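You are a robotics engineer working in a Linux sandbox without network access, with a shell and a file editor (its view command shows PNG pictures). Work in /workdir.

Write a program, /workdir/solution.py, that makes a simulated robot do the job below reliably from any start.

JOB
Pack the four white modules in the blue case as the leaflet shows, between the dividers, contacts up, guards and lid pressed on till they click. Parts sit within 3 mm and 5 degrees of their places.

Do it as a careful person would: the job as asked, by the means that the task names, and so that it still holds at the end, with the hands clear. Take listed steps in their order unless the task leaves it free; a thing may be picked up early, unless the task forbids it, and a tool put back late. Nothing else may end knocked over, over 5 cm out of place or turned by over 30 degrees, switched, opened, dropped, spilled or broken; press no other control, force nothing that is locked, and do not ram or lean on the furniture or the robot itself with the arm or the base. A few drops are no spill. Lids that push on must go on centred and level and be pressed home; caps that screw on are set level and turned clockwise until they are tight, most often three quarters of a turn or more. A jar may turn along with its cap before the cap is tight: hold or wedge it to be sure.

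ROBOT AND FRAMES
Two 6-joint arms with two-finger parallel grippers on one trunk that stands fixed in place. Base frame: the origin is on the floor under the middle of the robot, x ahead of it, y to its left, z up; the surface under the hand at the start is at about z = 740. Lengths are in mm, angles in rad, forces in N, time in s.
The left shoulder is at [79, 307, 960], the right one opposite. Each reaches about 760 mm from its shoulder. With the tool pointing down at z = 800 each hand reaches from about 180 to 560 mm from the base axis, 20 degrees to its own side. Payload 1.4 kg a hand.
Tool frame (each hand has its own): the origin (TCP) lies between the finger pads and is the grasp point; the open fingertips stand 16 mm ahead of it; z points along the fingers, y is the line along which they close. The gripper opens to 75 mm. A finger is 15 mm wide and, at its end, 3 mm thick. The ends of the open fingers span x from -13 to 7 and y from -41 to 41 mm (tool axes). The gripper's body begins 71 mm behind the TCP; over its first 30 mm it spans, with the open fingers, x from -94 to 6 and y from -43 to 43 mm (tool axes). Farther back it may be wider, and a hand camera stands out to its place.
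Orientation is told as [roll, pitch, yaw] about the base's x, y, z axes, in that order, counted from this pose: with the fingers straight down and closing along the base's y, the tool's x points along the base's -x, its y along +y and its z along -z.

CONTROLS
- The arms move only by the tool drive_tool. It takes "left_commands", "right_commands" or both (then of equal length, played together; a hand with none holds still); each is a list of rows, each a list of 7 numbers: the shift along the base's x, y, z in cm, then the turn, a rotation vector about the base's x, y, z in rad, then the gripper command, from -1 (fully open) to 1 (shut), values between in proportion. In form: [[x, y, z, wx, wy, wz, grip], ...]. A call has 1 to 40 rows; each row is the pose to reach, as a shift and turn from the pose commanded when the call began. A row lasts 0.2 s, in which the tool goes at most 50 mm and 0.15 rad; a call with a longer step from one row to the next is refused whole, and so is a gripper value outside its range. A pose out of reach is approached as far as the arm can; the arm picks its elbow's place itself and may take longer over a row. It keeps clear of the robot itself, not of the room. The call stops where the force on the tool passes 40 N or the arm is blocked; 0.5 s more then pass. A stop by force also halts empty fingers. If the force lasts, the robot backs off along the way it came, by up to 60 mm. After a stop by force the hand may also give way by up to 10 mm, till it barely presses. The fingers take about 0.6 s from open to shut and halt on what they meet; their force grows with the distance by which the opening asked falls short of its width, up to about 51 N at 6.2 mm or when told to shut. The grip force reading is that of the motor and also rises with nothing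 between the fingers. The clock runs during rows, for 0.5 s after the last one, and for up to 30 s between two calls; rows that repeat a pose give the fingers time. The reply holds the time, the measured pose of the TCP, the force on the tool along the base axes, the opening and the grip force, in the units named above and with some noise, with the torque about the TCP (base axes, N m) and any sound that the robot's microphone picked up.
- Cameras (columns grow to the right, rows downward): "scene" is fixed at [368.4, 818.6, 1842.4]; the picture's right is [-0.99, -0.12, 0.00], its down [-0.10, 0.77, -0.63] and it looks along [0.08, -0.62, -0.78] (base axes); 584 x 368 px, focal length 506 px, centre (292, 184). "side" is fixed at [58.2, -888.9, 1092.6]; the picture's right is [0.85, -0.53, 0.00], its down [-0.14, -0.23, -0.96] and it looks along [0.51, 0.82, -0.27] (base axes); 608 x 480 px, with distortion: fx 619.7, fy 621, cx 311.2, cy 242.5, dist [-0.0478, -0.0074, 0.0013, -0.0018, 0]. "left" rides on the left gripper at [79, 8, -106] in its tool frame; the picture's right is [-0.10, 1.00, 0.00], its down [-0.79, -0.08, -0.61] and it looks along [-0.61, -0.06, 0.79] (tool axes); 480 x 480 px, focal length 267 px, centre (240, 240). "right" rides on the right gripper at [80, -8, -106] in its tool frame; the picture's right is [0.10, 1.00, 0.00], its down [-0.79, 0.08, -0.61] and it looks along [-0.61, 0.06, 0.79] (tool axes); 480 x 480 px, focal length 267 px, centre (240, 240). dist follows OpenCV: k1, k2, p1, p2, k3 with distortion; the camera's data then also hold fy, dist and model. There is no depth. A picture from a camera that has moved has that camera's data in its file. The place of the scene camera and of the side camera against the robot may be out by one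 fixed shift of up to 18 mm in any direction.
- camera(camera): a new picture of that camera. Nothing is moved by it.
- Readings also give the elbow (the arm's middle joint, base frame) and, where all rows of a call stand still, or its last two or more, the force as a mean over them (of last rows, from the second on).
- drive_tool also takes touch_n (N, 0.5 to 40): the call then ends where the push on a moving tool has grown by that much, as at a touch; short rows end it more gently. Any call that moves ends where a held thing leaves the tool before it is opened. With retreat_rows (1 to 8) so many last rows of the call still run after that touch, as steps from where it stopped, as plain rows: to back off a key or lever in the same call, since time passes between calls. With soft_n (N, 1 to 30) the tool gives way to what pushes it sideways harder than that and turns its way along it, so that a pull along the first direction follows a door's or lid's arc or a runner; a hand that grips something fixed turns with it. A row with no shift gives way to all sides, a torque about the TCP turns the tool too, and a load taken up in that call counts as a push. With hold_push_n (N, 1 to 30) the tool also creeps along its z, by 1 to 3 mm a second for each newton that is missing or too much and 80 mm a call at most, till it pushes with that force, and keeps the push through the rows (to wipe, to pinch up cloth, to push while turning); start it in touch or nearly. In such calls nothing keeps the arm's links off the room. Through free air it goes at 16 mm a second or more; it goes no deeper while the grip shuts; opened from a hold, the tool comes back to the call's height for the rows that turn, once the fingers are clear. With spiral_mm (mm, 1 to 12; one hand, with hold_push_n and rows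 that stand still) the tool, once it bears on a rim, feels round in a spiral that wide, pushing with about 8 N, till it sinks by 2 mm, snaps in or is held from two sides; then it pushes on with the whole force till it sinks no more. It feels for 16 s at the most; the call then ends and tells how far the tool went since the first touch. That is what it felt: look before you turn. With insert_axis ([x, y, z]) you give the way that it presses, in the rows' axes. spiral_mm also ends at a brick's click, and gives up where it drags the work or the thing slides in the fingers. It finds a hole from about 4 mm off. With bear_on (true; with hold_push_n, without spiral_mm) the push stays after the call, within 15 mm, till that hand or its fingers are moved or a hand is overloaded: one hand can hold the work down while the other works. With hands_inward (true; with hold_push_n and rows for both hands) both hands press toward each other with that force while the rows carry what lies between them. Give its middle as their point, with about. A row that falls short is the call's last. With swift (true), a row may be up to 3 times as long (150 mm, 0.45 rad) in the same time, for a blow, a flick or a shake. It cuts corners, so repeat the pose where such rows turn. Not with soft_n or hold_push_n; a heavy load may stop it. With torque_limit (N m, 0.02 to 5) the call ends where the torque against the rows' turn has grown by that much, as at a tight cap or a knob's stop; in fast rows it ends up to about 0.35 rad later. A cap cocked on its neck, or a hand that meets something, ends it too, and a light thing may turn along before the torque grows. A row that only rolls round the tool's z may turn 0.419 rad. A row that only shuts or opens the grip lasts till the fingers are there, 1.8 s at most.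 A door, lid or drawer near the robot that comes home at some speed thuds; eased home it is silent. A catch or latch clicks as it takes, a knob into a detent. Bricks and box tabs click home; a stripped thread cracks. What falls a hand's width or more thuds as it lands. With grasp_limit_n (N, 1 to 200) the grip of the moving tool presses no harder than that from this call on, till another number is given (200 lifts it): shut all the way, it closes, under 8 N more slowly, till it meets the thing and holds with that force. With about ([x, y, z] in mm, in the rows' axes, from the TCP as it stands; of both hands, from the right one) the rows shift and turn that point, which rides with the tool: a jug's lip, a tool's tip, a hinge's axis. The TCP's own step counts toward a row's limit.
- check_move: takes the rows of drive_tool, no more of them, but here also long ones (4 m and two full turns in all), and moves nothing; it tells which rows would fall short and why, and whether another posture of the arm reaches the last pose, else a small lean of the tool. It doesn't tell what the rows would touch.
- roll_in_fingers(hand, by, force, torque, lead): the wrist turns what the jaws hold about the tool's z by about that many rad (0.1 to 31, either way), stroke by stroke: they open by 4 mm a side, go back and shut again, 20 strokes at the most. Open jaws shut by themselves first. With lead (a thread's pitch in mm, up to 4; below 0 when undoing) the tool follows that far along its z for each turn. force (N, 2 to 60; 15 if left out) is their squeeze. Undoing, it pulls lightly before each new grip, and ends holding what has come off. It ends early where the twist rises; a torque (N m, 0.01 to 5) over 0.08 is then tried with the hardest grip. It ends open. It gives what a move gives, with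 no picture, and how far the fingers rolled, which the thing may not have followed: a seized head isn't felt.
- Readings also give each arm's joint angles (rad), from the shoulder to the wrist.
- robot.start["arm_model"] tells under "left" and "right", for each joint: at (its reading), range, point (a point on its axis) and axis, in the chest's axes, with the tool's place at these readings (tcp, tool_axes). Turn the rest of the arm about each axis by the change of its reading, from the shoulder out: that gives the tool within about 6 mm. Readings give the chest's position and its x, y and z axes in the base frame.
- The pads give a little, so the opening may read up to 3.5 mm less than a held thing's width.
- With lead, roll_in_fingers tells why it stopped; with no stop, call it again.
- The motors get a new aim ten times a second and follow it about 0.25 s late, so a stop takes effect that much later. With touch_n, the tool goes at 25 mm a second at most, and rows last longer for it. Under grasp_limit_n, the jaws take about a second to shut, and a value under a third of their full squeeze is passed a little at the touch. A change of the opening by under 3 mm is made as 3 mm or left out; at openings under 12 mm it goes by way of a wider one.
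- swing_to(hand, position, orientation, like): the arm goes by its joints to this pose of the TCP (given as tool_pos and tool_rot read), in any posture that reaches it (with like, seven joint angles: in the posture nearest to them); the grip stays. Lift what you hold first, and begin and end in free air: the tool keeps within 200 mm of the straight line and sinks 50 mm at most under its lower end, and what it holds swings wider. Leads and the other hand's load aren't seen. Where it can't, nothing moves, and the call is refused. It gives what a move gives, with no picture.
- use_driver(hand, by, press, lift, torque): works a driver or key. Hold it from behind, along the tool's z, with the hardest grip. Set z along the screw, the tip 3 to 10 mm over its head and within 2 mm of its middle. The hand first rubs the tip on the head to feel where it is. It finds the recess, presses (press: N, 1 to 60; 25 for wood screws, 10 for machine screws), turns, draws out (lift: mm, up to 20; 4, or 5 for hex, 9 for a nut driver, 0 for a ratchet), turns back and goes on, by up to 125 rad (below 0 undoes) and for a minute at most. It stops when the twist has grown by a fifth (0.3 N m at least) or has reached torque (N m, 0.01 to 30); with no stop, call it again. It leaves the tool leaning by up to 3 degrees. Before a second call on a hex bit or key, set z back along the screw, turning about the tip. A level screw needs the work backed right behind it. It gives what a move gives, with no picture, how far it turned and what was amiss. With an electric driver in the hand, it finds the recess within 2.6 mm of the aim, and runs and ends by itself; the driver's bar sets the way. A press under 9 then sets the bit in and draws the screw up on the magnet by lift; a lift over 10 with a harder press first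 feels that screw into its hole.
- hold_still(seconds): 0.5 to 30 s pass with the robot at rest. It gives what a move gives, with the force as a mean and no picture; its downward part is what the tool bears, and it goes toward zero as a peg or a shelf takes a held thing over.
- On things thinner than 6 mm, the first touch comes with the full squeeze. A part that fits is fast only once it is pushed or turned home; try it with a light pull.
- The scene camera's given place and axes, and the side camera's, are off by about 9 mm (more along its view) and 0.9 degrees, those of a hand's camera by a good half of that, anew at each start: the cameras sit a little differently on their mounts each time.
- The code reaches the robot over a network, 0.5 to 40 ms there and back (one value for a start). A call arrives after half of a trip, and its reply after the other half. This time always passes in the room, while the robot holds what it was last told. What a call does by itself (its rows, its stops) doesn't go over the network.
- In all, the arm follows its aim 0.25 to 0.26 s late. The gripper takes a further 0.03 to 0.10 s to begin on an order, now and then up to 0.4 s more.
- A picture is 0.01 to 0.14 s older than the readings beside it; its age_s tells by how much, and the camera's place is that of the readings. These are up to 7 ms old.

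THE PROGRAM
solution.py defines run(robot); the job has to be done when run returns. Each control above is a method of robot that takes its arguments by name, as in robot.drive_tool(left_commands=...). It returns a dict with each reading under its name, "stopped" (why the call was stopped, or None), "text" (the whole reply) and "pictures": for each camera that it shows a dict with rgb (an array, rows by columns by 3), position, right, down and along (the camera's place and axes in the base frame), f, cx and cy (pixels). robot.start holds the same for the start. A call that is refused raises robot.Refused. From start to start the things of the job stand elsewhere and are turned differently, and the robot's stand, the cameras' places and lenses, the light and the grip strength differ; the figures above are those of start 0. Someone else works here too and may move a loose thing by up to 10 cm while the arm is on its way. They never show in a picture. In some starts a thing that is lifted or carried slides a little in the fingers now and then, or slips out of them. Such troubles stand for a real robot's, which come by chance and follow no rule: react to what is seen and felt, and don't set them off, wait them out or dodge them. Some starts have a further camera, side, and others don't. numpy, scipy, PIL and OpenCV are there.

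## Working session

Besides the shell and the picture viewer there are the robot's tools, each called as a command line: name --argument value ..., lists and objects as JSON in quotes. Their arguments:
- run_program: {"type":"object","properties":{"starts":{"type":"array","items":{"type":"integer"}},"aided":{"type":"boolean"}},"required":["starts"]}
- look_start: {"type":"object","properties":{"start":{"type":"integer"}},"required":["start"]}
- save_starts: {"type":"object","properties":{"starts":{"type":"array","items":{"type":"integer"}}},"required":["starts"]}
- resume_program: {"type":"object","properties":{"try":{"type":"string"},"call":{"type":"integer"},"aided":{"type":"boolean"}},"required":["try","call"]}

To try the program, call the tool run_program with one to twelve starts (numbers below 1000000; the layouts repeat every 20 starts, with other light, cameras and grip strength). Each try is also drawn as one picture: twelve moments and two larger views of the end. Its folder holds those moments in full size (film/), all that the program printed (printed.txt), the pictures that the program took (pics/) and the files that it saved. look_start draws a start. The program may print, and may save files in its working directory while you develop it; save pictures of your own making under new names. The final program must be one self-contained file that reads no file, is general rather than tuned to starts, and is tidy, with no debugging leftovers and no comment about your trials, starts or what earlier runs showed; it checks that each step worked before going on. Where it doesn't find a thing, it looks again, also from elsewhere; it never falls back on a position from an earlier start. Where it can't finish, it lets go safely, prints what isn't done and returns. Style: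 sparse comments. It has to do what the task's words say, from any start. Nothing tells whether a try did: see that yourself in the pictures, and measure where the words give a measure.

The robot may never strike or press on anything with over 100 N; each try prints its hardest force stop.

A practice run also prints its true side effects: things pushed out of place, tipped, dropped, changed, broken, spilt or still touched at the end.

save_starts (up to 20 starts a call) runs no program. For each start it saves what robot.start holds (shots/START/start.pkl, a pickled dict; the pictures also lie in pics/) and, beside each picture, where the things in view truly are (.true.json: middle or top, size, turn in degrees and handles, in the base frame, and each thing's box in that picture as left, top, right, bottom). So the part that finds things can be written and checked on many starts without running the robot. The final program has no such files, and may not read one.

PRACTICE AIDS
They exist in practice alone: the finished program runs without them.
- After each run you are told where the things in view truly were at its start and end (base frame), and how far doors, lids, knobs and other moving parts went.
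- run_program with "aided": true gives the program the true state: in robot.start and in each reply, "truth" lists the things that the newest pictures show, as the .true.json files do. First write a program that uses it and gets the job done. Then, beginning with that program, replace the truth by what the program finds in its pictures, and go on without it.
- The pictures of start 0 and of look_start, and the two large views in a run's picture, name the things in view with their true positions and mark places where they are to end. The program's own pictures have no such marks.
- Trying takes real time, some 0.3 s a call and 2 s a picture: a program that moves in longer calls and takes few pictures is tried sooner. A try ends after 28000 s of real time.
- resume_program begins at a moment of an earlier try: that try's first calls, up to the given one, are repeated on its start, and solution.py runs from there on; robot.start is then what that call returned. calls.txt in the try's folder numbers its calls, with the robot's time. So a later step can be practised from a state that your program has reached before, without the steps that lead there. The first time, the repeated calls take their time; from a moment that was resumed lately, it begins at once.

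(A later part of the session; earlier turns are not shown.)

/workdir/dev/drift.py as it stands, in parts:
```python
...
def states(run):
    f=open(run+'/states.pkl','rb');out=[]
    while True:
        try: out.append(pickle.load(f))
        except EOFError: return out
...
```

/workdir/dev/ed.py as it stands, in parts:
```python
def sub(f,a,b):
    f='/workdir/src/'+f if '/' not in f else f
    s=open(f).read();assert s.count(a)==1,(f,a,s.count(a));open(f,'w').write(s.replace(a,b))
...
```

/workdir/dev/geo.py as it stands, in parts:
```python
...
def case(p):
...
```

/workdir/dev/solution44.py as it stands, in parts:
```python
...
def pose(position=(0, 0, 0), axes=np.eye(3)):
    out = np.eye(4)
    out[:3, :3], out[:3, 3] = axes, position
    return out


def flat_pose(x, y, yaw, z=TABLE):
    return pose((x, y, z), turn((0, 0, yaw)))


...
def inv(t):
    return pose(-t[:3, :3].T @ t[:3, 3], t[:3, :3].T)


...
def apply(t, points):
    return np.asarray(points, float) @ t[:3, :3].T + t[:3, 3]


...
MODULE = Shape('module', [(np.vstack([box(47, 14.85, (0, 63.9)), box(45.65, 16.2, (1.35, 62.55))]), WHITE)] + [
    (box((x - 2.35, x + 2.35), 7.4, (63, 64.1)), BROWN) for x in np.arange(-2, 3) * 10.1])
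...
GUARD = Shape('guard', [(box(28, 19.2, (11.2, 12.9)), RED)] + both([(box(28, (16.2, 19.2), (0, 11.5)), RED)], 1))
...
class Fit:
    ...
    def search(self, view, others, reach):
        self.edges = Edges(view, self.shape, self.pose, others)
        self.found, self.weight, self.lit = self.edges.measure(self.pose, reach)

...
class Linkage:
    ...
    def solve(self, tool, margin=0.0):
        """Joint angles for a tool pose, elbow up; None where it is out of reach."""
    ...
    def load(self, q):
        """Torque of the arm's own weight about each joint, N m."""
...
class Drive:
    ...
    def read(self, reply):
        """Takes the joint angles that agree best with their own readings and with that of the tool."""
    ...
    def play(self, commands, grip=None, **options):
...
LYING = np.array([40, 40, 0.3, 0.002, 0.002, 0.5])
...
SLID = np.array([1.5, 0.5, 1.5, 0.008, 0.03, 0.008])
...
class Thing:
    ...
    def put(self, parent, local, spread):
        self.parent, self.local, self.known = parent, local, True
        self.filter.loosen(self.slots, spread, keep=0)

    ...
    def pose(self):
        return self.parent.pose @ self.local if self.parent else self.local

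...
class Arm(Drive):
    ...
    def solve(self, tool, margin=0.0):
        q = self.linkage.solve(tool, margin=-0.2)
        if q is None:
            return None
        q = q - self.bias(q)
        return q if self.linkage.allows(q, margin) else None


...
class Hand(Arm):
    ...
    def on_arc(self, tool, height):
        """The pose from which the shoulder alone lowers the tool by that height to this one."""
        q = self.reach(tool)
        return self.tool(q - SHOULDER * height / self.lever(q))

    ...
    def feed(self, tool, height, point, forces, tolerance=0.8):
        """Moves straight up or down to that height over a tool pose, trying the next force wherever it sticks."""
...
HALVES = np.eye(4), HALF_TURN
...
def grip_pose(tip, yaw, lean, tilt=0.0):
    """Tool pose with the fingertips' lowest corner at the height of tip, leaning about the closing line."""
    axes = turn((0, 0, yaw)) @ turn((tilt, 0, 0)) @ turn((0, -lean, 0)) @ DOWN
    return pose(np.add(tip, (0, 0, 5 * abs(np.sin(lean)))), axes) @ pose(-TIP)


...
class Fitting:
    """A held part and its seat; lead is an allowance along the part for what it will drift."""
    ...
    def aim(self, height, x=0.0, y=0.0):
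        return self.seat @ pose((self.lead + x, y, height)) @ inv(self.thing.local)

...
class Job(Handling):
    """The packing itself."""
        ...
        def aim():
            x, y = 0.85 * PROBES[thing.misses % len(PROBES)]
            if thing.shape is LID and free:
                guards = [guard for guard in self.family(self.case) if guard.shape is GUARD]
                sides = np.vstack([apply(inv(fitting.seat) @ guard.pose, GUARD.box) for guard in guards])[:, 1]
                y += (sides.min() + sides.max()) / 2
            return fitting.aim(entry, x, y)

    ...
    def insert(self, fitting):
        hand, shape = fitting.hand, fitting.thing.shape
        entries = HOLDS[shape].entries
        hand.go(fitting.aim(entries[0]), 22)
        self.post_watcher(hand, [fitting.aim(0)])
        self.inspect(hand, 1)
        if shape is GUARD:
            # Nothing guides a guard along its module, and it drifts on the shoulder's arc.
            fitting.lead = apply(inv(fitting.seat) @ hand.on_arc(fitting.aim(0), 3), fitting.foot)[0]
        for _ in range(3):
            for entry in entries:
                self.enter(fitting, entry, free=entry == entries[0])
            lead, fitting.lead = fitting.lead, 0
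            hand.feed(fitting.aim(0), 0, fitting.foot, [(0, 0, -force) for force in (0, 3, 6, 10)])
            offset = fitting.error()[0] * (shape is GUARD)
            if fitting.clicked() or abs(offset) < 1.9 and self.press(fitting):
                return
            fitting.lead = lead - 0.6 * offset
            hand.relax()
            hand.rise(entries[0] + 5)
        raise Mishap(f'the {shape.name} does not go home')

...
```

```bash
cd /workdir && grep -v "tug\|pick error\|watch\|near" runs/042_start237/notes.txt | sed -n 12,125p | cut -c1-110; python3 - <<'E'
import pickle,numpy as np
np.set_printoptions(precision=1,suppress=True,linewidth=220)
for run in ('043_start241','043_start242','043_start235'):
    f=open(f'/workdir/runs/{run}/log.pkl','rb');pickle.load(f);n=0;last=None;print(run)
    while n<760:
        try: name,k,e=pickle.load(f)
        except EOFError: break
        n+=1
        if name!='camera' or 'truth' not in e: continue
        T=e['truth'];c=[t for t in T if t['name']=='transit case']
        if not c: continue
        c=np.array(c[0]['centre']);I=[(t['name'][0],tuple((np.array(t['centre'])-c)[:2].astype(int).tolist())) for t in T if t['name'][0] in 'lw' or t['name'][:2]=='cr' if abs(t['centre'][2]-(776 if t['name'][0]=='w' else 767))<1.5]
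        if I!=last and len(I)>=3 and (last is None or len(I)>=len(last)): print(n,c[:2],' '.join(a+str(b).replace(' ','') for a,b in I));last=I
E
```

```text
153 in True [-0.09  0.62 37.35  3.87 -6.16  0.35]
158 down 0.00 [-2.05 -0.13  0.54 -2.23  2.73 -0.81]
159 push 5 [-2.27  0.15  0.45 -1.5   3.26 -1.09]
159 pushed 0 [-2.27  0.15  0.45 -1.5   3.26 -1.09]
164 seated 0.98 [ 0.23 -0.29  1.24  6.66 -0.01 -0.96]
164 PACK long divider left [541.32 123.44 748.24] [0.   0.   3.14]
198 hover [ 1.06  2.14 64.57 10.4  -3.85  3.69]
204 aligned [-0.54 -0.45 45.7  -2.36  2.22 -4.67] [ 0. -0.]
208 in True [ -0.32   0.38  34.96   7.   -10.12  -4.36]
211 down 0.00 [-0.9  -0.23  0.25 -1.68  0.34 -4.4 ]
212 push 5 [-0.65  0.23 -0.51  0.29 -0.56 -4.4 ]
212 pushed 0 [-0.65  0.23 -0.51  0.29 -0.56 -4.4 ]
217 seated 0.99 [ 0.09  0.62  0.85 18.39 -0.58  2.8 ]
217 PACK cross divider left [495.56 123.97 748.59] [0. 0. 0.]
240 hover [-1.13 -0.84 65.37  0.2  -6.64  1.23]
245 aligned [ 0.79 -0.03 46.88  3.2  -9.49 -2.37] [-0.  0.]
250 in True [-0.45  1.2  37.93 15.62 12.72 -2.97]
255 aligned [ 0.86 -1.28 25.92 -5.68 -5.72 -3.21] [0. 0.]
259 in True [-0.09  0.69 18.4   4.61 -2.2  -3.91]
261 down 0.00 [ 0.5   0.19  0.66  3.85 -2.96 -3.91]
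262 push 5 [ 0.11  0.55 -0.42  4.96 -1.7  -3.91]
262 pushed 0 [ 0.11  0.55 -0.42  4.96 -1.7  -3.91]
267 seated 0.99 [ 0.05 -0.02  0.87 -4.56 -0.11  1.67]
267 PACK module right [ 370.99 -368.4   740.08] [0. 0. 0.]
283 hover [ 0.66  3.39 59.26  5.72  0.51  8.43]
290 aligned [  1.61  -0.78  48.04 -11.07  -5.63   4.51] [0. 0.]
295 in True [-0.76  0.97 38.69 -3.22 18.17  2.88]
298 down 0.00 [ 0.94  0.7  -0.73 -5.32  4.01  1.85]
299 push 5 [ 1.04  1.66 -1.8  -1.54  3.08  1.83]
299 pushed 0 [ 1.04  1.66 -1.8  -1.54  3.08  1.83]
304 seated 0.95 [-0.04  0.22 -0.32 -7.57  3.36  2.25]
304 PACK module right [ 432.05 -585.3   739.98] [0. 0. 0.]
322 hover [-2.9   3.59 55.06 22.38  8.23 -2.52]
335 aligned [ 1.31 -0.8  47.88 -5.06 -9.89 -2.92] [ 0. -0.]
341 in True [ 0.48  1.54 35.6   9.   13.08 -1.21]
343 down 0.00 [ 0.83  0.28  0.3  -1.17 -0.74 -1.08]
344 push 5 [ 0.56  1.04 -1.71  1.63 -0.26 -1.11]
344 pushed 0 [ 0.56  1.04 -1.71  1.63 -0.26 -1.11]
349 seated 0.93 [-0.61  0.19 -0.69 -6.65 -0.76 -2.71]
349 PACK module right [ 374.22 -474.77  740.16] [0. 0. 0.]
364 hover [ 2.17  4.36 62.61  9.12  0.17  3.67]
377 aligned [ 0.62 -0.88 47.4  -8.09  3.5   3.74] [ 0. -0.]
382 in True [-0.01  1.26 38.1   9.55 17.8   3.05]
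385 down 0.00 [ 2.56 -0.18  0.38 -5.51 -4.44  3.12]
386 push 5 [ 2.77  0.22 -0.07 -4.42 -5.97  3.13]
386 pushed 0 [ 2.77  0.22 -0.07 -4.42 -5.97  3.13]
391 seated 0.97 [ 0.23  0.11  0.24 -4.45  0.98  2.19]
391 PACK module right [ 311.18 -254.91  739.97] [0. 0. 0.]
405 hover [ 2.26  1.22 65.38  4.31 -9.59 -2.33]
414 aligned [ 1.36 -0.82 47.86 -5.11 -7.44  0.66] [0. 0.]
419 in True [ 1.13  1.76 34.64 13.37 17.1   0.57]
422 down 0.00 [ 2.67  0.23 -0.04 -3.8  -5.88 -2.17]
423 push 5 [ 2.99  0.6  -1.44 -3.27 -8.15 -2.15]
423 pushed 0 [ 2.99  0.6  -1.44 -3.27 -8.15 -2.15]
428 seated 0.92 [ 0.15  0.18 -0.13 -8.66 -1.5  -2.23]
428 PACK guard left [294.51 347.77 739.99] [0. 0. 0.]
444 hover [ 1.25 -1.94 31.8  -4.39  4.55  3.66]
455 aligned [ 1.73  1.16 13.94 10.07 -4.69 -2.27] [ 1.04 -0.  ]
460 in True [-0.97 -0.38  2.52 -4.43 15.29 -0.11]
464 down 1.04 [-0.46 -0.26  0.88 -0.59  7.55  0.21]
465 push 5 [-0.59 -0.36  1.04 -0.89  7.92  0.21]
466 push 10 [-0.67 -0.43  0.79 -1.36  8.44  0.21]
467 TEXT heard: snap
467 push 15 [-0.54 -0.32 -0.58 -0.23  7.01  0.21]
467 pushed 1 [-0.54 -0.32 -0.58 -0.23  7.01  0.21]
472 seated 0.96 [-0.76 -0.09  1.4  -3.61  0.85 -2.05]
472 PACK guard left [333.22 170.3  739.79] [0. 0. 0.]
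486 hover [ 0.01  0.49 32.54 -4.    9.4   6.94]
495 aligned [ 1.79  0.41 13.05 -3.56 -3.    1.68] [0.83 0.  ]
501 in True [ -0.51  -1.24   3.43 -18.09  12.79   3.34]
505 down 0.83 [-0.49 -1.23  0.78 -6.44  1.2   3.31]
506 push 5 [-0.39 -1.13  1.14 -5.81  0.57  3.31]
507 push 10 [-0.39 -1.13  1.14 -5.81  0.57  3.31]
508 TEXT heard: snap
508 push 15 [-0.52 -1.77 -0.25 -8.44  0.39  3.3 ]
508 pushed 1 [-0.52 -1.77 -0.25 -8.44  0.39  3.3 ]
513 seated 0.98 [ 0.04 -0.29  1.56  1.03  0.99  4.64]
513 PACK guard left [414.34 383.26 739.84] [0. 0. 0.]
532 hover [  0.43  -2.68  30.04 -10.62  13.19  -0.66]
543 aligned [ 1.61  0.04 12.39  6.19  0.68 -1.81] [0.92 0.  ]
550 in True [-0.52 -0.45  3.65 -2.1  20.6   2.9 ]
554 down 0.92 [-1.11 -0.81  1.72  3.47 10.71  1.5 ]
555 push 5 [-0.78 -0.61  2.08  4.19  9.51  1.5 ]
556 push 10 [-1.05 -0.77  1.86  3.66 10.39  1.5 ]
557 push 15 [-1.09 -1.13  1.21  1.61 10.78  1.48]
558 TEXT heard: snap
558 push 20 [-0.68 -1.56 -0.61 -1.32  9.7   1.45]
558 pushed 1 [-0.68 -1.56 -0.61 -1.32  9.7   1.45]
563 seated 0.98 [ 0.13 -0.17  1.61 -1.06 -0.15  2.24]
563 PACK guard left [366.55 252.06 739.61] [ 0.   -0.28  0.  ]
577 hover [ 0.1  -0.36 32.14 -6.42  2.65  8.73]
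596 aligned [ 1.79  1.17 14.64  5.92 -6.72  2.81] [0.75 0.  ]
601 in True [ 0.55 -0.16  4.52 -6.32  6.71  3.49]
606 down 0.75 [ 0.17 -0.48  0.35 -1.8   1.6   3.47]
607 push 5 [ 0.5  -0.2   0.87 -0.76  0.42  3.47]
608 push 10 [ 0.44 -0.31  0.67 -1.1   0.81  3.36]
609 push 15 [-0.24 -0.91 -0.33 -3.14  3.14  3.36]
610 TEXT heard: snap
610 push 20 [-1.8  -2.39 -3.14 -8.47  9.25  3.19]
610 pushed 1 [-1.8  -2.39 -3.14 -8.47  9.25  3.19]
615 seated 0.99 [ 0.72 -0.23  1.49 -4.43  2.04 -2.17]
615 RAKE [[ 604.15 -418.56    1.41] [ 544.88 -409.25    1.41] [ 485.6  -399.94    1.41]] [-0.47 -0.47 -1.52]
617 MISHAP the right arm cannot reach its aim
617 RAKE [[ 654.91 -405.26    1.41] [ 573.48 -392.02    1.41] [ 492.05 -378.78    1.41]] [-0.55 -0.55 -1.5 ]
626 PACK lid right [ 511.09 -381.06  739.91] [0. 0. 0.]
643 hover [ 3.41  6.93 46.25 19.61  1.14  5.36]
655 aligned [  1.14  -0.05  37.19 -10.    -5.9    2.33] [0.   1.04]
659 in True [-0.29  1.81 26.85  5.36 10.07  4.62]
679 aligned [ 1.15 -0.14 13.63 -3.5  -6.37 -3.18] [ 0. -0.]
683 in True [ 0.96  1.74  4.69 14.73 -1.64 -4.37]
687 TEXT heard: snap
687 down 0.00 [ 2.15  1.89 -0.39  7.94 -8.89 -1.85]
687 pushed 1 [ 2.15  1.89 -0.39  7.94 -8.89 -1.85]
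692 seated 0.89 [ 0.41  0.48  1.4   7.77 -1.38 -2.69]
043_start241
311 [367. -14.] l(15,0) l(-14,1) c(0,1)
346 [367. -14.] l(15,0) l(-14,1) c(0,0)
359 [367. -14.] l(15,0) l(-14,0) c(0,0) w(-30,51)
377 [365. -13.] l(14,0) l(-15,0) c(0,-1) w(-31,50)
413 [363. -13.] l(14,0) l(-15,0) c(0,-1) w(-33,49)
600 [363. -13.] l(14,0) l(-15,0) c(0,0) w(-33,49)
609 [362. -13.] l(15,0) l(-14,0) c(1,-1) w(33,47) w(-32,49)
642 [362. -13.] l(15,0) l(-14,0) c(1,-1) w(-35,-50) w(33,47) w(-32,49)
679 [362. -13.] l(14,0) l(-14,0) c(1,-1) w(-35,-50) w(33,47) w(-32,49)
688 [362. -13.] l(14,0) l(-14,0) c(0,-1) w(-35,-50) w(33,47) w(-32,49) w(31,-51)
738 [362. -13.] l(14,0) l(-14,0) c(0,-1) w(-35,-50) w(33,47) w(-33,49) w(31,-51)
043_start242
344 [365. -10.] l(14,0) l(-15,0) c(-1,0)
370 [364. -10.] l(15,0) l(-14,0) c(0,0)
389 [364. -10.] l(15,0) l(-14,0) c(0,-1) w(-34,48)
433 [364. -10.] l(15,-1) l(-14,0) c(0,-1) w(-34,48)
442 [364. -10.] l(15,-1) l(-14,0) c(0,-1) w(-34,48) w(33,48)
494 [364. -10.] l(15,-1) l(-14,0) c(0,-1) w(-34,48) w(-34,-51) w(33,48)
547 [364. -10.] l(14,-1) l(-14,0) c(0,-1) w(-34,48) w(-34,-51) w(33,48)
556 [364. -10.] l(14,-1) l(-14,0) c(0,-1) w(-34,48) w(-34,-51) w(33,48) w(32,-51)
664 [364. -10.] l(14,-1) l(-14,0) c(0,-1) w(-34,48) w(-34,-51) w(32,48) w(32,-51)
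678 [364. -10.] l(14,-1) l(-14,0) c(0,-1) w(-35,48) w(-34,-51) w(32,48) w(32,-51)
694 [364. -10.] l(14,-1) l(-14,0) c(0,-1) w(-35,48) w(-34,-51) w(31,49) w(32,-51)
708 [364. -10.] l(14,-1) l(-14,0) c(0,-1) w(-34,48) w(-34,-51) w(31,49) w(32,-51)
754 [364. -10.] l(14,-1) l(-14,-1) c(0,-1) w(-34,48) w(-34,-51) w(31,49) w(32,-51)
043_start235
478 [347. -27.] l(-14,0) l(15,1) c(1,1)
515 [347. -27.] l(-14,0) l(14,1) c(1,1)
524 [347. -27.] l(-14,0) l(14,1) c(0,1) w(31,-51)
573 [347. -27.] l(-14,0) l(14,1) c(0,1) w(31,-51) w(-35,-49)
```

```bash
cd /workdir && cat > dev/drift2.py <<'E'
import pickle,sys,glob,re,numpy as np
np.set_printoptions(precision=2,suppress=True,linewidth=220)
exec(open('dev/drift.py').read().split('rows={}')[0].split('\n',2)[2])
out={}
for run in sorted(sum([glob.glob('runs/'+p+'*') for p in sys.argv[1:]],[])):
    try: S=states(run)
    except FileNotFoundError: continue
    cur=None
    for l in open(run+'/notes.txt'):
        w=l.split()
        if len(w)<2: continue
        if w[1]=='PACK': cur=dict(kind=w[2],side='left' if 'left' in w else 'right')
        elif cur and w[1] in('aligned','in','down','pushed','seated'):
            cur[w[1]]=np.array(re.search(r'\[(.*?)\]',l).group(1).split(),float)[:2]
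            if w[1]=='seated' and 'down' in cur:
                e=int(w[0]);a=next((s for s in S if s[0]>e),S[-1])[2]['things'];b=[s for s in S if s[0]<e-6][-1][2]['things']
                k=[i for i,t in enumerate(b) if t[0] in('left','right')]
                if k and isinstance(a[k[0]][0],int):
                    T=a[k[0]][1];p=a[k[0]][0]
                    while p is not None: T=a[p][1]@T;p=a[p][0]
                    r=T[:2,3]-(79,307 if cur['side']=='left' else -307);r/=np.hypot(*r)
                    B=np.array([r,(-r[1],r[0])])@T[:2,:2]
                    out.setdefault((cur['kind'],cur['side']),[]).append(np.r_[*[B@cur[n] for n in('aligned','in','down','pushed','seated')]])
                cur=None
print('radial,tangential at aligned / in / down / pushed / seated')
for k,v in sorted(out.items()): print(k,len(v),'\n  mean',np.mean(v,0),'\n  sd  ',np.std(v,0))
E
python3 dev/drift2.py 035 036 037 042
```

```text
radial,tangential at aligned / in / down / pushed / seated
('cross', 'left') 22 
  mean [ 0.97  0.01 -1.2   0.47  0.07  0.67 -0.17  0.84 -0.13  0.36] 
  sd   [0.47 0.27 0.32 0.26 0.64 0.31 0.62 0.42 0.26 0.24]
('cross', 'right') 2 
  mean [ 0.57  0.19 -0.89 -0.34  0.28 -0.63  0.05 -1.   -0.16 -0.37] 
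  sd   [0.2  0.23 0.17 0.14 0.36 0.14 0.51 0.23 0.22 0.19]
('guard', 'left') 76 
  mean [ 1.64 -0.53 -0.56 -0.29 -0.46 -0.16 -1.14 -0.38 -0.16 -0.09] 
  sd   [0.64 0.27 0.61 0.48 0.62 0.57 0.86 0.74 0.38 0.32]
('guard', 'right') 12 
  mean [ 1.69  0.68 -0.4   0.35 -0.37  0.16 -0.8   0.58  0.02  0.16] 
  sd   [0.72 0.33 0.34 0.51 0.62 0.54 0.61 0.76 0.26 0.21]
('lid', 'right') 22 
  mean [ 1.05  0.4  -0.59  0.69  0.45  1.64 -0.11  2.61  0.06  0.35] 
  sd   [0.44 0.34 0.33 0.54 0.53 0.8  0.6  0.97 0.18 0.16]
('long', 'left') 44 
  mean [ 0.96 -0.04 -0.59 -0.05  0.81 -0.05  0.48 -0.14 -0.48 -0.45] 
  sd   [0.47 0.27 0.41 0.45 0.56 0.57 0.62 0.7  0.4  0.44]
('long', 'right') 4 
  mean [ 0.98 -0.15 -0.72 -0.06  1.18 -0.23  0.95 -0.09 -0.52  0.61] 
  sd   [0.34 0.36 0.15 0.18 0.87 0.14 1.   0.28 0.49 0.39]
('module', 'right') 96 
  mean [ 0.9   0.03 -1.45  0.26 -0.29  0.28 -0.77  0.47 -0.51 -0.25] 
  sd   [0.58 0.33 0.6  0.52 0.93 0.62 1.12 0.77 0.43 0.32]
```

```bash
cd /workdir && cat > /tmp/e.py <<'E'
exec(open('dev/ed.py').read())
sub('i_job.py','''        if shape is GUARD:
            # Nothing guides a guard along its module, and it drifts on the shoulder's arc.
            fitting.lead = apply(inv(fitting.seat) @ hand.on_arc(fitting.aim(0), 3), fitting.foot)[0]
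''','''        # Parts drift toward the shoulder as they go down: a guard along its module, a module across its play.
        allowance = apply(inv(fitting.seat) @ hand.on_arc(fitting.aim(0), 3), fitting.foot)[:2]
        fitting.lead = allowance[0] * (shape is GUARD)
''')
sub('i_job.py','''            hand.feed(fitting.aim(0), 0, fitting.foot, [(0, 0, -force) for force in (0, 3, 6, 10)])
''','''            home = fitting.aim(0, *allowance * (shape is MODULE))
            hand.feed(home, 0, fitting.foot, [(0, 0, -force) for force in (0, 3, 6, 10)])
''')
E
python3 /tmp/e.py; python3 dev/build.py; diff dev/solution44.py solution.py; awk 'length>120' solution.py | wc -l; python3 - <<'E'
import pickle,numpy as np,sys
sys.path.insert(0,'/workdir')
from solution import *
class R: start=pickle.load(open('/workdir/shots/0/start.pkl','rb'))
J=Job(R);h=J.right;J.case.put(None,flat_pose(360,-20,np.pi/2),LYING)
t=J.things[6];t.put(h,inv(grip_pose((0,0,50),0,0)),SLID);h.held=t
for x in(49.5,-49.5):
  for y in(33.2,-33.2):
    for half in HALVES:
        f=Fitting(h,J.case,pose((x,y,3))@half)
        if h.solve(f.aim(0)) is None: continue
        a=apply(inv(f.seat)@h.on_arc(f.aim(0),3),f.foot)[:2];print(x,y,(f.aim(0,*a*True)-f.aim(0))[:3,3].round(2))
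E
```

```text
1707,1709c1707,1709
<         if shape is GUARD:
<             # Nothing guides a guard along its module, and it drifts on the shoulder's arc.
<             fitting.lead = apply(inv(fitting.seat) @ hand.on_arc(fitting.aim(0), 3), fitting.foot)[0]
---
>         # Parts drift toward the shoulder as they go down: a guard along its module, a module across its play.
>         allowance = apply(inv(fitting.seat) @ hand.on_arc(fitting.aim(0), 3), fitting.foot)[:2]
>         fitting.lead = allowance[0] * (shape is GUARD)
1714c1714,1715
<             hand.feed(fitting.aim(0), 0, fitting.foot, [(0, 0, -force) for force in (0, 3, 6, 10)])
---
>             home = fitting.aim(0, *allowance * (shape is MODULE))
>             hand.feed(home, 0, fitting.foot, [(0, 0, -force) for force in (0, 3, 6, 10)])
0
49.5 33.2 [0.93 1.3  0.  ]
49.5 -33.2 [0.96 1.08 0.  ]
-49.5 33.2 [1.36 1.4  0.  ]
-49.5 -33.2 [1.3  1.07 0.  ]
```

```bash
cd /workdir && cat > /tmp/e.py <<'E'
exec(open('dev/ed.py').read())
sub('i_job.py','hand.on_arc(fitting.aim(0), 3), fitting.foot)[:2]','hand.on_arc(fitting.aim(entries[0]), 3.2), fitting.foot)[:2]')
E
python3 /tmp/e.py; python3 dev/build.py; diff dev/solution44.py solution.py; awk 'length>120' solution.py | wc -l; python3 -c "import solution"
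```

```text
1707,1709c1707,1709
<         if shape is GUARD:
<             # Nothing guides a guard along its module, and it drifts on the shoulder's arc.
<             fitting.lead = apply(inv(fitting.seat) @ hand.on_arc(fitting.aim(0), 3), fitting.foot)[0]
---
>         # Parts drift toward the shoulder as they go down: a guard along its module, a module across its play.
>         allowance = apply(inv(fitting.seat) @ hand.on_arc(fitting.aim(entries[0]), 3.2), fitting.foot)[:2]
>         fitting.lead = allowance[0] * (shape is GUARD)
1714c1714,1715
<             hand.feed(fitting.aim(0), 0, fitting.foot, [(0, 0, -force) for force in (0, 3, 6, 10)])
---
>             home = fitting.aim(0, *allowance * (shape is MODULE))
>             hand.feed(home, 0, fitting.foot, [(0, 0, -force) for force in (0, 3, 6, 10)])
0
```

run_program --starts '[256,257,258,259,260,261,262,263,264,265,266,267]'

```text
start 256: the program ran to its end; ended at 1093 s after 725 calls; force stops 0; side effects: none; picture: runs/045_start256/film.png
truly, at the start (base frame, mm): transit case middle [532.0, -99.0, 764.0], turned -90.0 degrees; long divider middle [595.0, 180.0, 771.0], turned -90.0 degrees; long divider middle [640.0, 180.0, 771.0], turned -90.0 degrees; cross divider middle [550.0, 180.0, 771.0], turned -90.0 degrees; white module middle [543.0, -248.0, 772.0], turned 3.0 degrees; white module middle [429.0, -293.0, 772.0], turned -8.0 degrees; white module middle [460.0, -396.0, 772.0], turned -6.0 degrees; white module middle [429.0, -485.0, 772.0], turned 124.0 degrees; contact guard middle [387.0, -2.0, 746.0], turned -29.0 degrees; contact guard middle [356.0, 134.0, 746.0], turned -38.0 degrees; contact guard middle [347.0, 209.0, 746.0], turned -2.0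 degrees; contact guard middle [461.0, 195.0, 746.0], turned 35.0 degrees; case lid middle [700.0, -373.0, 773.0], turned -94.0 degrees
truly, at the end (base frame, mm): transit case middle [395.0, -3.0, 764.0], turned -88.0 degrees; long divider middle [409.0, -3.0, 767.0], turned 92.0 degrees; long divider middle [381.0, -4.0, 767.0], turned 92.0 degrees; cross divider middle [395.0, -4.0, 767.0], turned -179.0 degrees; white module middle [428.0, -52.0, 776.0], turned 92.0 degrees; white module middle [363.0, -53.0, 776.0], turned 92.0 degrees; white module middle [426.0, 46.0, 776.0], turned 92.0 degrees; white module middle [360.0, 46.0, 776.0], turned -88.0 degrees; contact guard middle [363.0, -53.0, 805.0], turned -88.0 degrees; contact guard middle [426.0, 46.0, 805.0], turned -88.0 degrees; contact guard middle [360.0, 46.0, 805.0], turned -88.0 degrees; contact guard middle [428.0, -52.0, 805.0], turned -89.0 degrees; case lid middle [395.0, -3.0, 812.0], turned -88.0 degrees
The case is packed and its lid has clicked.

start 257: the program ran to its end; ended at 1079 s after 711 calls; force stops 0; side effects: none; picture: runs/045_start257/film.png
truly, at the start (base frame, mm): transit case middle [505.0, -142.0, 764.0], turned -100.0 degrees; long divider middle [545.0, 130.0, 771.0], turned -90.0 degrees; long divider middle [590.0, 130.0, 771.0], turned -90.0 degrees; cross divider middle [500.0, 130.0, 771.0], turned -90.0 degrees; white module middle [321.0, -250.0, 772.0], turned 15.0 degrees; white module middle [381.0, -363.0, 772.0], turned -33.0 degrees; white module middle [386.0, -470.0, 772.0], turned -1.0 degrees; white module middle [442.0, -578.0, 772.0], turned 6.0 degrees; contact guard middle [327.0, -89.0, 746.0], turned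 33.0 degrees; contact guard middle [351.0, 21.0, 746.0], turned 0.0 degrees; contact guard middle [338.0, 174.0, 746.0], turned 2.0 degrees; contact guard middle [371.0, 256.0, 746.0], turned -173.0 degrees; case lid middle [616.0, -412.0, 773.0], turned -99.0 degrees
truly, at the end (base frame, mm): transit case middle [351.0, -23.0, 764.0], turned -90.0 degrees; long divider middle [365.0, -23.0, 767.0], turned 90.0 degrees; long divider middle [336.0, -23.0, 767.0], turned 90.0 degrees; cross divider middle [350.0, -23.0, 767.0], turned 0.0 degrees; white module middle [316.0, -71.0, 776.0], turned 90.0 degrees; white module middle [318.0, 27.0, 776.0], turned 90.0 degrees; white module middle [382.0, 27.0, 776.0], turned 90.0 degrees; white module middle [382.0, -72.0, 776.0], turned 90.0 degrees; contact guard middle [318.0, 27.0, 805.0], turned -91.0 degrees; contact guard middle [316.0, -71.0, 805.0], turned -90.0 degrees; contact guard middle [382.0, 27.0, 805.0], turned -90.0 degrees; contact guard middle [382.0, -72.0, 805.0], turned 90.0 degrees; case lid middle [351.0, -23.0, 812.0], turned -90.0 degrees
The case is packed and its lid has clicked.

start 258: the program ran to its end; ended at 1229 s after 822 calls; force stops 0; side effects: none; picture: runs/045_start258/film.png
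truly, at the start (base frame, mm): transit case middle [581.0, -82.0, 764.0], turned -161.0 degrees; long divider middle [595.0, 180.0, 771.0], turned -90.0 degrees; long divider middle [640.0, 180.0, 771.0], turned -90.0 degrees; cross divider middle [550.0, 180.0, 771.0], turned -90.0 degrees; white module middle [387.0, -217.0, 772.0], turned -2.0 degrees; white module middle [385.0, -335.0, 772.0], turned -35.0 degrees; white module middle [433.0, -415.0, 772.0], turned -7.0 degrees; white module middle [393.0, -494.0, 772.0], turned -24.0 degrees; contact guard middle [399.0, -44.0, 746.0], turned -34.0 degrees; contact guard middle [381.0, 33.0, 746.0], turned 26.0 degrees; contact guard middle [387.0, 149.0, 746.0], turned -4.0 degrees; contact guard middle [462.0, 285.0, 746.0], turned 168.0 degrees; case lid middle [624.0, -341.0, 773.0], turned -97.0 degrees
truly, at the end (base frame, mm): transit case middle [378.0, -37.0, 764.0], turned -90.0 degrees; long divider middle [392.0, -37.0, 767.0], turned 90.0 degrees; long divider middle [364.0, -38.0, 767.0], turned 90.0 degrees; cross divider middle [378.0, -38.0, 767.0], turned -180.0 degrees; white module middle [345.0, -88.0, 776.0], turned 90.0 degrees; white module middle [411.0, 12.0, 776.0], turned 90.0 degrees; white module middle [345.0, 12.0, 776.0], turned 90.0 degrees; white module middle [410.0, -87.0, 776.0], turned 90.0 degrees; contact guard middle [345.0, -88.0, 805.0], turned 90.0 degrees; contact guard middle [345.0, 12.0, 805.0], turned -90.0 degrees; contact guard middle [411.0, 12.0, 805.0], turned -90.0 degrees; contact guard middle [410.0, -87.0, 805.0], turned 90.0 degrees; case lid middle [378.0, -37.0, 812.0], turned -90.0 degrees
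The case is packed and its lid has clicked.

start 259: the program ran to its end; ended at 1099 s after 716 calls; force stops 0; side effects: none; picture: runs/045_start259/film.png
truly, at the start (base frame, mm): transit case middle [540.0, -85.0, 764.0], turned -83.0 degrees; long divider middle [595.0, 180.0, 771.0], turned -90.0 degrees; long divider middle [640.0, 180.0, 771.0], turned -90.0 degrees; cross divider middle [550.0, 180.0, 771.0], turned -90.0 degrees; white module middle [420.0, -258.0, 772.0], turned -33.0 degrees; white module middle [497.0, -340.0, 772.0], turned -1.0 degrees; white module middle [479.0, -414.0, 772.0], turned -10.0 degrees; white module middle [529.0, -493.0, 772.0], turned 14.0 degrees; contact guard middle [385.0, -18.0, 746.0], turned 11.0 degrees; contact guard middle [412.0, 93.0, 746.0], turned 15.0 degrees; contact guard middle [407.0, 230.0, 746.0], turned 7.0 degrees; contact guard middle [461.0, 299.0, 746.0], turned 8.0 degrees; case lid middle [673.0, -381.0, 773.0], turned -80.0 degrees
truly, at the end (base frame, mm): transit case middle [371.0, -4.0, 764.0], turned -89.0 degrees; long divider middle [357.0, -4.0, 767.0], turned 91.0 degrees; long divider middle [385.0, -4.0, 767.0], turned 91.0 degrees; cross divider middle [371.0, -4.0, 767.0], turned -179.0 degrees; white module middle [338.0, -54.0, 776.0], turned 91.0 degrees; white module middle [402.0, 46.0, 776.0], turned 91.0 degrees; white module middle [405.0, -53.0, 776.0], turned 91.0 degrees; white module middle [337.0, 44.0, 776.0], turned 91.0 degrees; contact guard middle [405.0, -53.0, 805.0], turned -89.0 degrees; contact guard middle [338.0, -54.0, 805.0], turned -89.0 degrees; contact guard middle [402.0, 46.0, 805.0], turned -90.0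 degrees; contact guard middle [337.0, 44.0, 805.0], turned -90.0 degrees; case lid middle [719.0, -436.0, 773.0], turned -80.0 degrees
Stopped: there is no way to bring the lid within reach. Not packed: 1 x lid

start 260: the program ran to its end; ended at 1181 s after 779 calls; force stops 0; side effects: none; picture: runs/045_start260/film.png
truly, at the start (base frame, mm): transit case middle [572.0, -127.0, 764.0], turned -23.0 degrees; long divider middle [595.0, 180.0, 771.0], turned -90.0 degrees; long divider middle [640.0, 180.0, 771.0], turned -90.0 degrees; cross divider middle [550.0, 180.0, 771.0], turned -90.0 degrees; white module middle [418.0, -283.0, 772.0], turned 10.0 degrees; white module middle [461.0, -351.0, 772.0], turned -2.0 degrees; white module middle [453.0, -411.0, 772.0], turned -12.0 degrees; white module middle [453.0, -525.0, 772.0], turned 14.0 degrees; contact guard middle [510.0, 28.0, 746.0], turned 35.0 degrees; contact guard middle [407.0, 44.0, 746.0], turned 127.0 degrees; contact guard middle [370.0, 199.0, 746.0], turned -29.0 degrees; contact guard middle [401.0, 320.0, 746.0], turned 12.0 degrees; case lid middle [613.0, -422.0, 773.0], turned -97.0 degrees
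truly, at the end (base frame, mm): transit case middle [384.0, 2.0, 764.0], turned -88.0 degrees; long divider middle [369.0, 2.0, 767.0], turned 92.0 degrees; long divider middle [398.0, 3.0, 767.0], turned 92.0 degrees; cross divider middle [384.0, 2.0, 767.0], turned -178.0 degrees; white module middle [414.0, 53.0, 776.0], turned 92.0 degrees; white module middle [352.0, -48.0, 776.0], turned 91.0 degrees; white module middle [349.0, 51.0, 776.0], turned 91.0 degrees; white module middle [417.0, -48.0, 776.0], turned 91.0 degrees; contact guard middle [349.0, 51.0, 805.0], turned -89.0 degrees; contact guard middle [414.0, 53.0, 805.0], turned 91.0 degrees; contact guard middle [417.0, -48.0, 805.0], turned -89.0 degrees; contact guard middle [352.0, -48.0, 805.0], turned -88.0 degrees; case lid middle [384.0, 2.0, 812.0], turned -89.0 degrees
The case is packed and its lid has clicked.

start 261: the program ran to its end; ended at 1102 s after 730 calls; force stops 0; side effects: none; picture: runs/045_start261/film.png
truly, at the start (base frame, mm): transit case middle [585.0, -105.0, 764.0], turned -152.0 degrees; long divider middle [595.0, 180.0, 771.0], turned -90.0 degrees; long divider middle [640.0, 180.0, 771.0], turned -90.0 degrees; cross divider middle [550.0, 180.0, 771.0], turned -90.0 degrees; white module middle [389.0, -211.0, 772.0], turned 7.0 degrees; white module middle [439.0, -289.0, 772.0], turned 3.0 degrees; white module middle [417.0, -394.0, 772.0], turned -6.0 degrees; white module middle [445.0, -466.0, 772.0], turned 26.0 degrees; contact guard middle [384.0, -20.0, 746.0], turned -27.0 degrees; contact guard middle [373.0, 119.0, 746.0], turned -115.0 degrees; contact guard middle [454.0, 205.0, 746.0], turned 10.0 degrees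; contact guard middle [355.0, 236.0, 746.0], turned -11.0 degrees; case lid middle [602.0, -377.0, 773.0], turned -93.0 degrees
truly, at the end (base frame, mm): transit case middle [378.0, -13.0, 764.0], turned -93.0 degrees; long divider middle [392.0, -14.0, 767.0], turned 87.0 degrees; long divider middle [363.0, -12.0, 767.0], turned 87.0 degrees; cross divider middle [378.0, -13.0, 767.0], turned 177.0 degrees; white module middle [412.0, 33.0, 776.0], turned 87.0 degrees; white module middle [346.0, 37.0, 776.0], turned 87.0 degrees; white module middle [341.0, -61.0, 776.0], turned 87.0 degrees; white module middle [407.0, -65.0, 776.0], turned 87.0 degrees; contact guard middle [341.0, -61.0, 805.0], turned -93.0 degrees; contact guard middle [412.0, 33.0, 805.0], turned 87.0 degrees; contact guard middle [407.0, -65.0, 805.0], turned -93.0 degrees; contact guard middle [346.0, 37.0, 805.0], turned -93.0 degrees; case lid middle [378.0, -13.0, 812.0], turned -93.0 degrees
The case is packed and its lid has clicked.

start 262: the program ran to its end; ended at 1423 s after 921 calls; force stops 0; side effects: none; picture: runs/045_start262/film.png
truly, at the start (base frame, mm): transit case middle [594.0, -58.0, 764.0], turned -102.0 degrees; long divider middle [595.0, 230.0, 771.0], turned -90.0 degrees; long divider middle [640.0, 230.0, 771.0], turned -90.0 degrees; cross divider middle [550.0, 230.0, 771.0], turned -90.0 degrees; white module middle [392.0, -204.0, 772.0], turned 10.0 degrees; white module middle [483.0, -273.0, 772.0], turned 7.0 degrees; white module middle [483.0, -360.0, 772.0], turned -168.0 degrees; white module middle [373.0, -436.0, 772.0], turned -1.0 degrees; contact guard middle [466.0, 48.0, 746.0], turned 1.0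 degrees; contact guard middle [368.0, 85.0, 746.0], turned 7.0 degrees; contact guard middle [431.0, 217.0, 746.0], turned -20.0 degrees; contact guard middle [419.0, 302.0, 746.0], turned 19.0 degrees; case lid middle [625.0, -330.0, 773.0], turned -92.0 degrees
truly, at the end (base frame, mm): transit case middle [383.0, -7.0, 764.0], turned -90.0 degrees; long divider middle [396.0, -8.0, 767.0], turned 90.0 degrees; long divider middle [367.0, -7.0, 767.0], turned 90.0 degrees; cross divider middle [382.0, -8.0, 767.0], turned 179.0 degrees; white module middle [414.0, 40.0, 776.0], turned 90.0 degrees; white module middle [414.0, -58.0, 776.0], turned 90.0 degrees; white module middle [348.0, -56.0, 776.0], turned -90.0 degrees; white module middle [348.0, 42.0, 776.0], turned 90.0 degrees; contact guard middle [414.0, -58.0, 805.0], turned -91.0 degrees; contact guard middle [348.0, 42.0, 805.0], turned -90.0 degrees; contact guard middle [348.0, -56.0, 805.0], turned -90.0 degrees; contact guard middle [414.0, 40.0, 805.0], turned -90.0 degrees; case lid middle [383.0, -7.0, 812.0], turned -90.0 degrees
The case is packed and its lid has clicked.

start 263: the program ran to its end; ended at 1174 s after 756 calls; force stops 0; side effects: none; picture: runs/045_start263/film.png
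truly, at the start (base frame, mm): transit case middle [505.0, -176.0, 764.0], turned 91.0 degrees; long divider middle [545.0, 130.0, 771.0], turned -90.0 degrees; long divider middle [590.0, 130.0, 771.0], turned -90.0 degrees; cross divider middle [500.0, 130.0, 771.0], turned -90.0 degrees; white module middle [368.0, -222.0, 772.0], turned 9.0 degrees; white module middle [336.0, -285.0, 772.0], turned -2.0 degrees; white module middle [368.0, -369.0, 772.0], turned 14.0 degrees; white module middle [352.0, -542.0, 772.0], turned 8.0 degrees; contact guard middle [380.0, 12.0, 746.0], turned 135.0 degrees; contact guard middle [351.0, 114.0, 746.0], turned 8.0 degrees; contact guard middle [435.0, 167.0, 746.0], turned 160.0 degrees; contact guard middle [508.0, 287.0, 746.0], turned 35.0 degrees; case lid middle [573.0, -468.0, 773.0], turned -106.0 degrees
truly, at the end (base frame, mm): transit case middle [352.0, -14.0, 764.0], turned 88.0 degrees; long divider middle [337.0, -14.0, 767.0], turned 88.0 degrees; long divider middle [366.0, -15.0, 767.0], turned 88.0 degrees; cross divider middle [352.0, -15.0, 767.0], turned -2.0 degrees; white module middle [320.0, 36.0, 776.0], turned 89.0 degrees; white module middle [385.0, 34.0, 776.0], turned 88.0 degrees; white module middle [382.0, -65.0, 776.0], turned 88.0 degrees; white module middle [317.0, -62.0, 776.0], turned 88.0 degrees; contact guard middle [317.0, -62.0, 805.0], turned 88.0 degrees; contact guard middle [382.0, -65.0, 805.0], turned -92.0 degrees; contact guard middle [385.0, 34.0, 805.0], turned 88.0 degrees; contact guard middle [320.0, 36.0, 805.0], turned -92.0 degrees; case lid middle [352.0, -14.0, 812.0], turned -92.0 degrees
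The case is packed and its lid has clicked.

start 264: the program ran to its end; ended at 1200 s after 790 calls; force stops 0; side effects: none; picture: runs/045_start264/film.png
truly, at the start (base frame, mm): transit case middle [572.0, -44.0, 764.0], turned -10.0 degrees; long divider middle [595.0, 230.0, 771.0], turned -90.0 degrees; long divider middle [640.0, 230.0, 771.0], turned -90.0 degrees; cross divider middle [550.0, 230.0, 771.0], turned -90.0 degrees; white module middle [492.0, -210.0, 772.0], turned 36.0 degrees; white module middle [465.0, -291.0, 772.0], turned -2.0 degrees; white module middle [483.0, -342.0, 772.0], turned 4.0 degrees; white module middle [537.0, -478.0, 772.0], turned -19.0 degrees; contact guard middle [387.0, 67.0, 746.0], turned 3.0 degrees; contact guard middle [402.0, 205.0, 746.0], turned -6.0 degrees; contact guard middle [404.0, 274.0, 746.0], turned 21.0 degrees; contact guard middle [385.0, 348.0, 746.0], turned -28.0 degrees; case lid middle [612.0, -278.0, 773.0], turned -90.0 degrees
truly, at the end (base frame, mm): transit case middle [383.0, -10.0, 764.0], turned -89.0 degrees; long divider middle [368.0, -11.0, 767.0], turned 91.0 degrees; long divider middle [397.0, -11.0, 767.0], turned 91.0 degrees; cross divider middle [382.0, -11.0, 767.0], turned -180.0 degrees; white module middle [417.0, -61.0, 776.0], turned 91.0 degrees; white module middle [413.0, 38.0, 776.0], turned 91.0 degrees; white module middle [349.0, 38.0, 776.0], turned 91.0 degrees; white module middle [350.0, -62.0, 776.0], turned 91.0 degrees; contact guard middle [413.0, 38.0, 805.0], turned -89.0 degrees; contact guard middle [350.0, -62.0, 805.0], turned -89.0 degrees; contact guard middle [349.0, 38.0, 805.0], turned -89.0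 degrees; contact guard middle [417.0, -61.0, 805.0], turned -89.0 degrees; case lid middle [383.0, -10.0, 812.0], turned -89.0 degrees
The case is packed and its lid has clicked.

start 265: the program ran to its end; ended at 1422 s after 990 calls; force stops 0; side effects: none; picture: runs/045_start265/film.png
truly, at the start (base frame, mm): transit case middle [573.0, -143.0, 764.0], turned 50.0 degrees; long divider middle [595.0, 130.0, 771.0], turned -90.0 degrees; long divider middle [640.0, 130.0, 771.0], turned -90.0 degrees; cross divider middle [550.0, 130.0, 771.0], turned -90.0 degrees; white module middle [392.0, -251.0, 772.0], turned 9.0 degrees; white module middle [441.0, -363.0, 772.0], turned -22.0 degrees; white module middle [465.0, -458.0, 772.0], turned 17.0 degrees; white module middle [494.0, -569.0, 772.0], turned 11.0 degrees; contact guard middle [361.0, -108.0, 746.0], turned -1.0 degrees; contact guard middle [536.0, 31.0, 746.0], turned -8.0 degrees; contact guard middle [363.0, 141.0, 746.0], turned 21.0 degrees; contact guard middle [445.0, 167.0, 746.0], turned -46.0 degrees; case lid middle [604.0, -395.0, 773.0], turned -91.0 degrees
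truly, at the end (base frame, mm): transit case middle [383.0, -46.0, 764.0], turned 90.0 degrees; long divider middle [397.0, -47.0, 767.0], turned 90.0 degrees; long divider middle [368.0, -47.0, 767.0], turned -90.0 degrees; cross divider middle [383.0, -47.0, 767.0], turned 179.0 degrees; white module middle [416.0, 3.0, 776.0], turned 90.0 degrees; white module middle [350.0, -97.0, 776.0], turned 90.0 degrees; white module middle [350.0, 4.0, 776.0], turned 90.0 degrees; white module middle [415.0, -97.0, 776.0], turned 90.0 degrees; contact guard middle [350.0, 4.0, 805.0], turned 90.0 degrees; contact guard middle [415.0, -97.0, 805.0], turned -90.0 degrees; contact guard middle [416.0, 3.0, 805.0], turned -91.0 degrees; contact guard middle [350.0, -97.0, 805.0], turned -90.0 degrees; case lid middle [383.0, -46.0, 812.0], turned -90.0 degrees
The case is packed and its lid has clicked.

start 266: the program ran to its end; ended at 1167 s after 723 calls; force stops 0; side effects: none; picture: runs/045_start266/film.png
truly, at the start (base frame, mm): transit case middle [385.0, -256.0, 764.0], turned 179.0 degrees; long divider middle [495.0, 80.0, 771.0], turned -90.0 degrees; long divider middle [540.0, 80.0, 771.0], turned -90.0 degrees; cross divider middle [450.0, 80.0, 771.0], turned -90.0 degrees; white module middle [289.0, -358.0, 772.0], turned -16.0 degrees; white module middle [289.0, -445.0, 772.0], turned 5.0 degrees; white module middle [401.0, -502.0, 772.0], turned -37.0 degrees; white module middle [329.0, -600.0, 772.0], turned -18.0 degrees; contact guard middle [504.0, -96.0, 746.0], turned -7.0 degrees; contact guard middle [405.0, -61.0, 746.0], turned 156.0 degrees; contact guard middle [307.0, 88.0, 746.0], turned 0.0 degrees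; contact guard middle [289.0, 177.0, 746.0], turned 91.0 degrees; case lid middle [608.0, -472.0, 773.0], turned -118.0 degrees
truly, at the end (base frame, mm): transit case middle [336.0, -24.0, 764.0], turned 98.0 degrees; long divider middle [322.0, -27.0, 767.0], turned -82.0 degrees; long divider middle [350.0, -23.0, 767.0], turned 98.0 degrees; cross divider middle [336.0, -25.0, 767.0], turned 8.0 degrees; white module middle [362.0, 29.0, 776.0], turned 98.0 degrees; white module middle [296.0, 18.0, 776.0], turned 98.0 degrees; white module middle [310.0, -78.0, 776.0], turned 98.0 degrees; white module middle [374.0, -70.0, 776.0], turned 98.0 degrees; contact guard middle [295.0, 18.0, 805.0], turned 98.0 degrees; contact guard middle [362.0, 29.0, 805.0], turned 98.0 degrees; contact guard middle [374.0, -70.0, 805.0], turned -83.0 degrees; contact guard middle [310.0, -78.0, 805.0], turned -82.0 degrees; case lid middle [336.0, -24.0, 812.0], turned -82.0 degrees
The case is packed and its lid has clicked.

start 267: the program ran to its end; ended at 1092 s after 732 calls; force stops 0; side effects: none; picture: runs/045_start267/film.png
truly, at the start (base frame, mm): transit case middle [507.0, -145.0, 764.0], turned -105.0 degrees; long divider middle [545.0, 130.0, 771.0], turned -90.0 degrees; long divider middle [590.0, 130.0, 771.0], turned -90.0 degrees; cross divider middle [500.0, 130.0, 771.0], turned -90.0 degrees; white module middle [328.0, -226.0, 772.0], turned 23.0 degrees; white module middle [352.0, -351.0, 772.0], turned -10.0 degrees; white module middle [356.0, -440.0, 772.0], turned 10.0 degrees; white module middle [453.0, -555.0, 772.0], turned 39.0 degrees; contact guard middle [359.0, -70.0, 746.0], turned -9.0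 degrees; contact guard middle [379.0, 36.0, 746.0], turned 25.0 degrees; contact guard middle [427.0, 128.0, 746.0], turned 1.0 degrees; contact guard middle [432.0, 240.0, 746.0], turned 6.0 degrees; case lid middle [576.0, -452.0, 773.0], turned -91.0 degrees
truly, at the end (base frame, mm): transit case middle [369.0, -3.0, 764.0], turned -80.0 degrees; long divider middle [382.0, -1.0, 767.0], turned 100.0 degrees; long divider middle [354.0, -5.0, 767.0], turned 100.0 degrees; cross divider middle [368.0, -4.0, 767.0], turned 9.0 degrees; white module middle [392.0, 50.0, 776.0], turned 100.0 degrees; white module middle [327.0, 40.0, 776.0], turned 100.0 degrees; white module middle [344.0, -59.0, 776.0], turned 100.0 degrees; white module middle [408.0, -47.0, 776.0], turned 99.0 degrees; contact guard middle [327.0, 40.0, 805.0], turned -80.0 degrees; contact guard middle [392.0, 50.0, 805.0], turned -80.0 degrees; contact guard middle [344.0, -59.0, 805.0], turned -80.0 degrees; contact guard middle [408.0, -47.0, 805.0], turned -80.0 degrees; case lid middle [369.0, -3.0, 812.0], turned -80.0 degrees
The case is packed and its lid has clicked.
```

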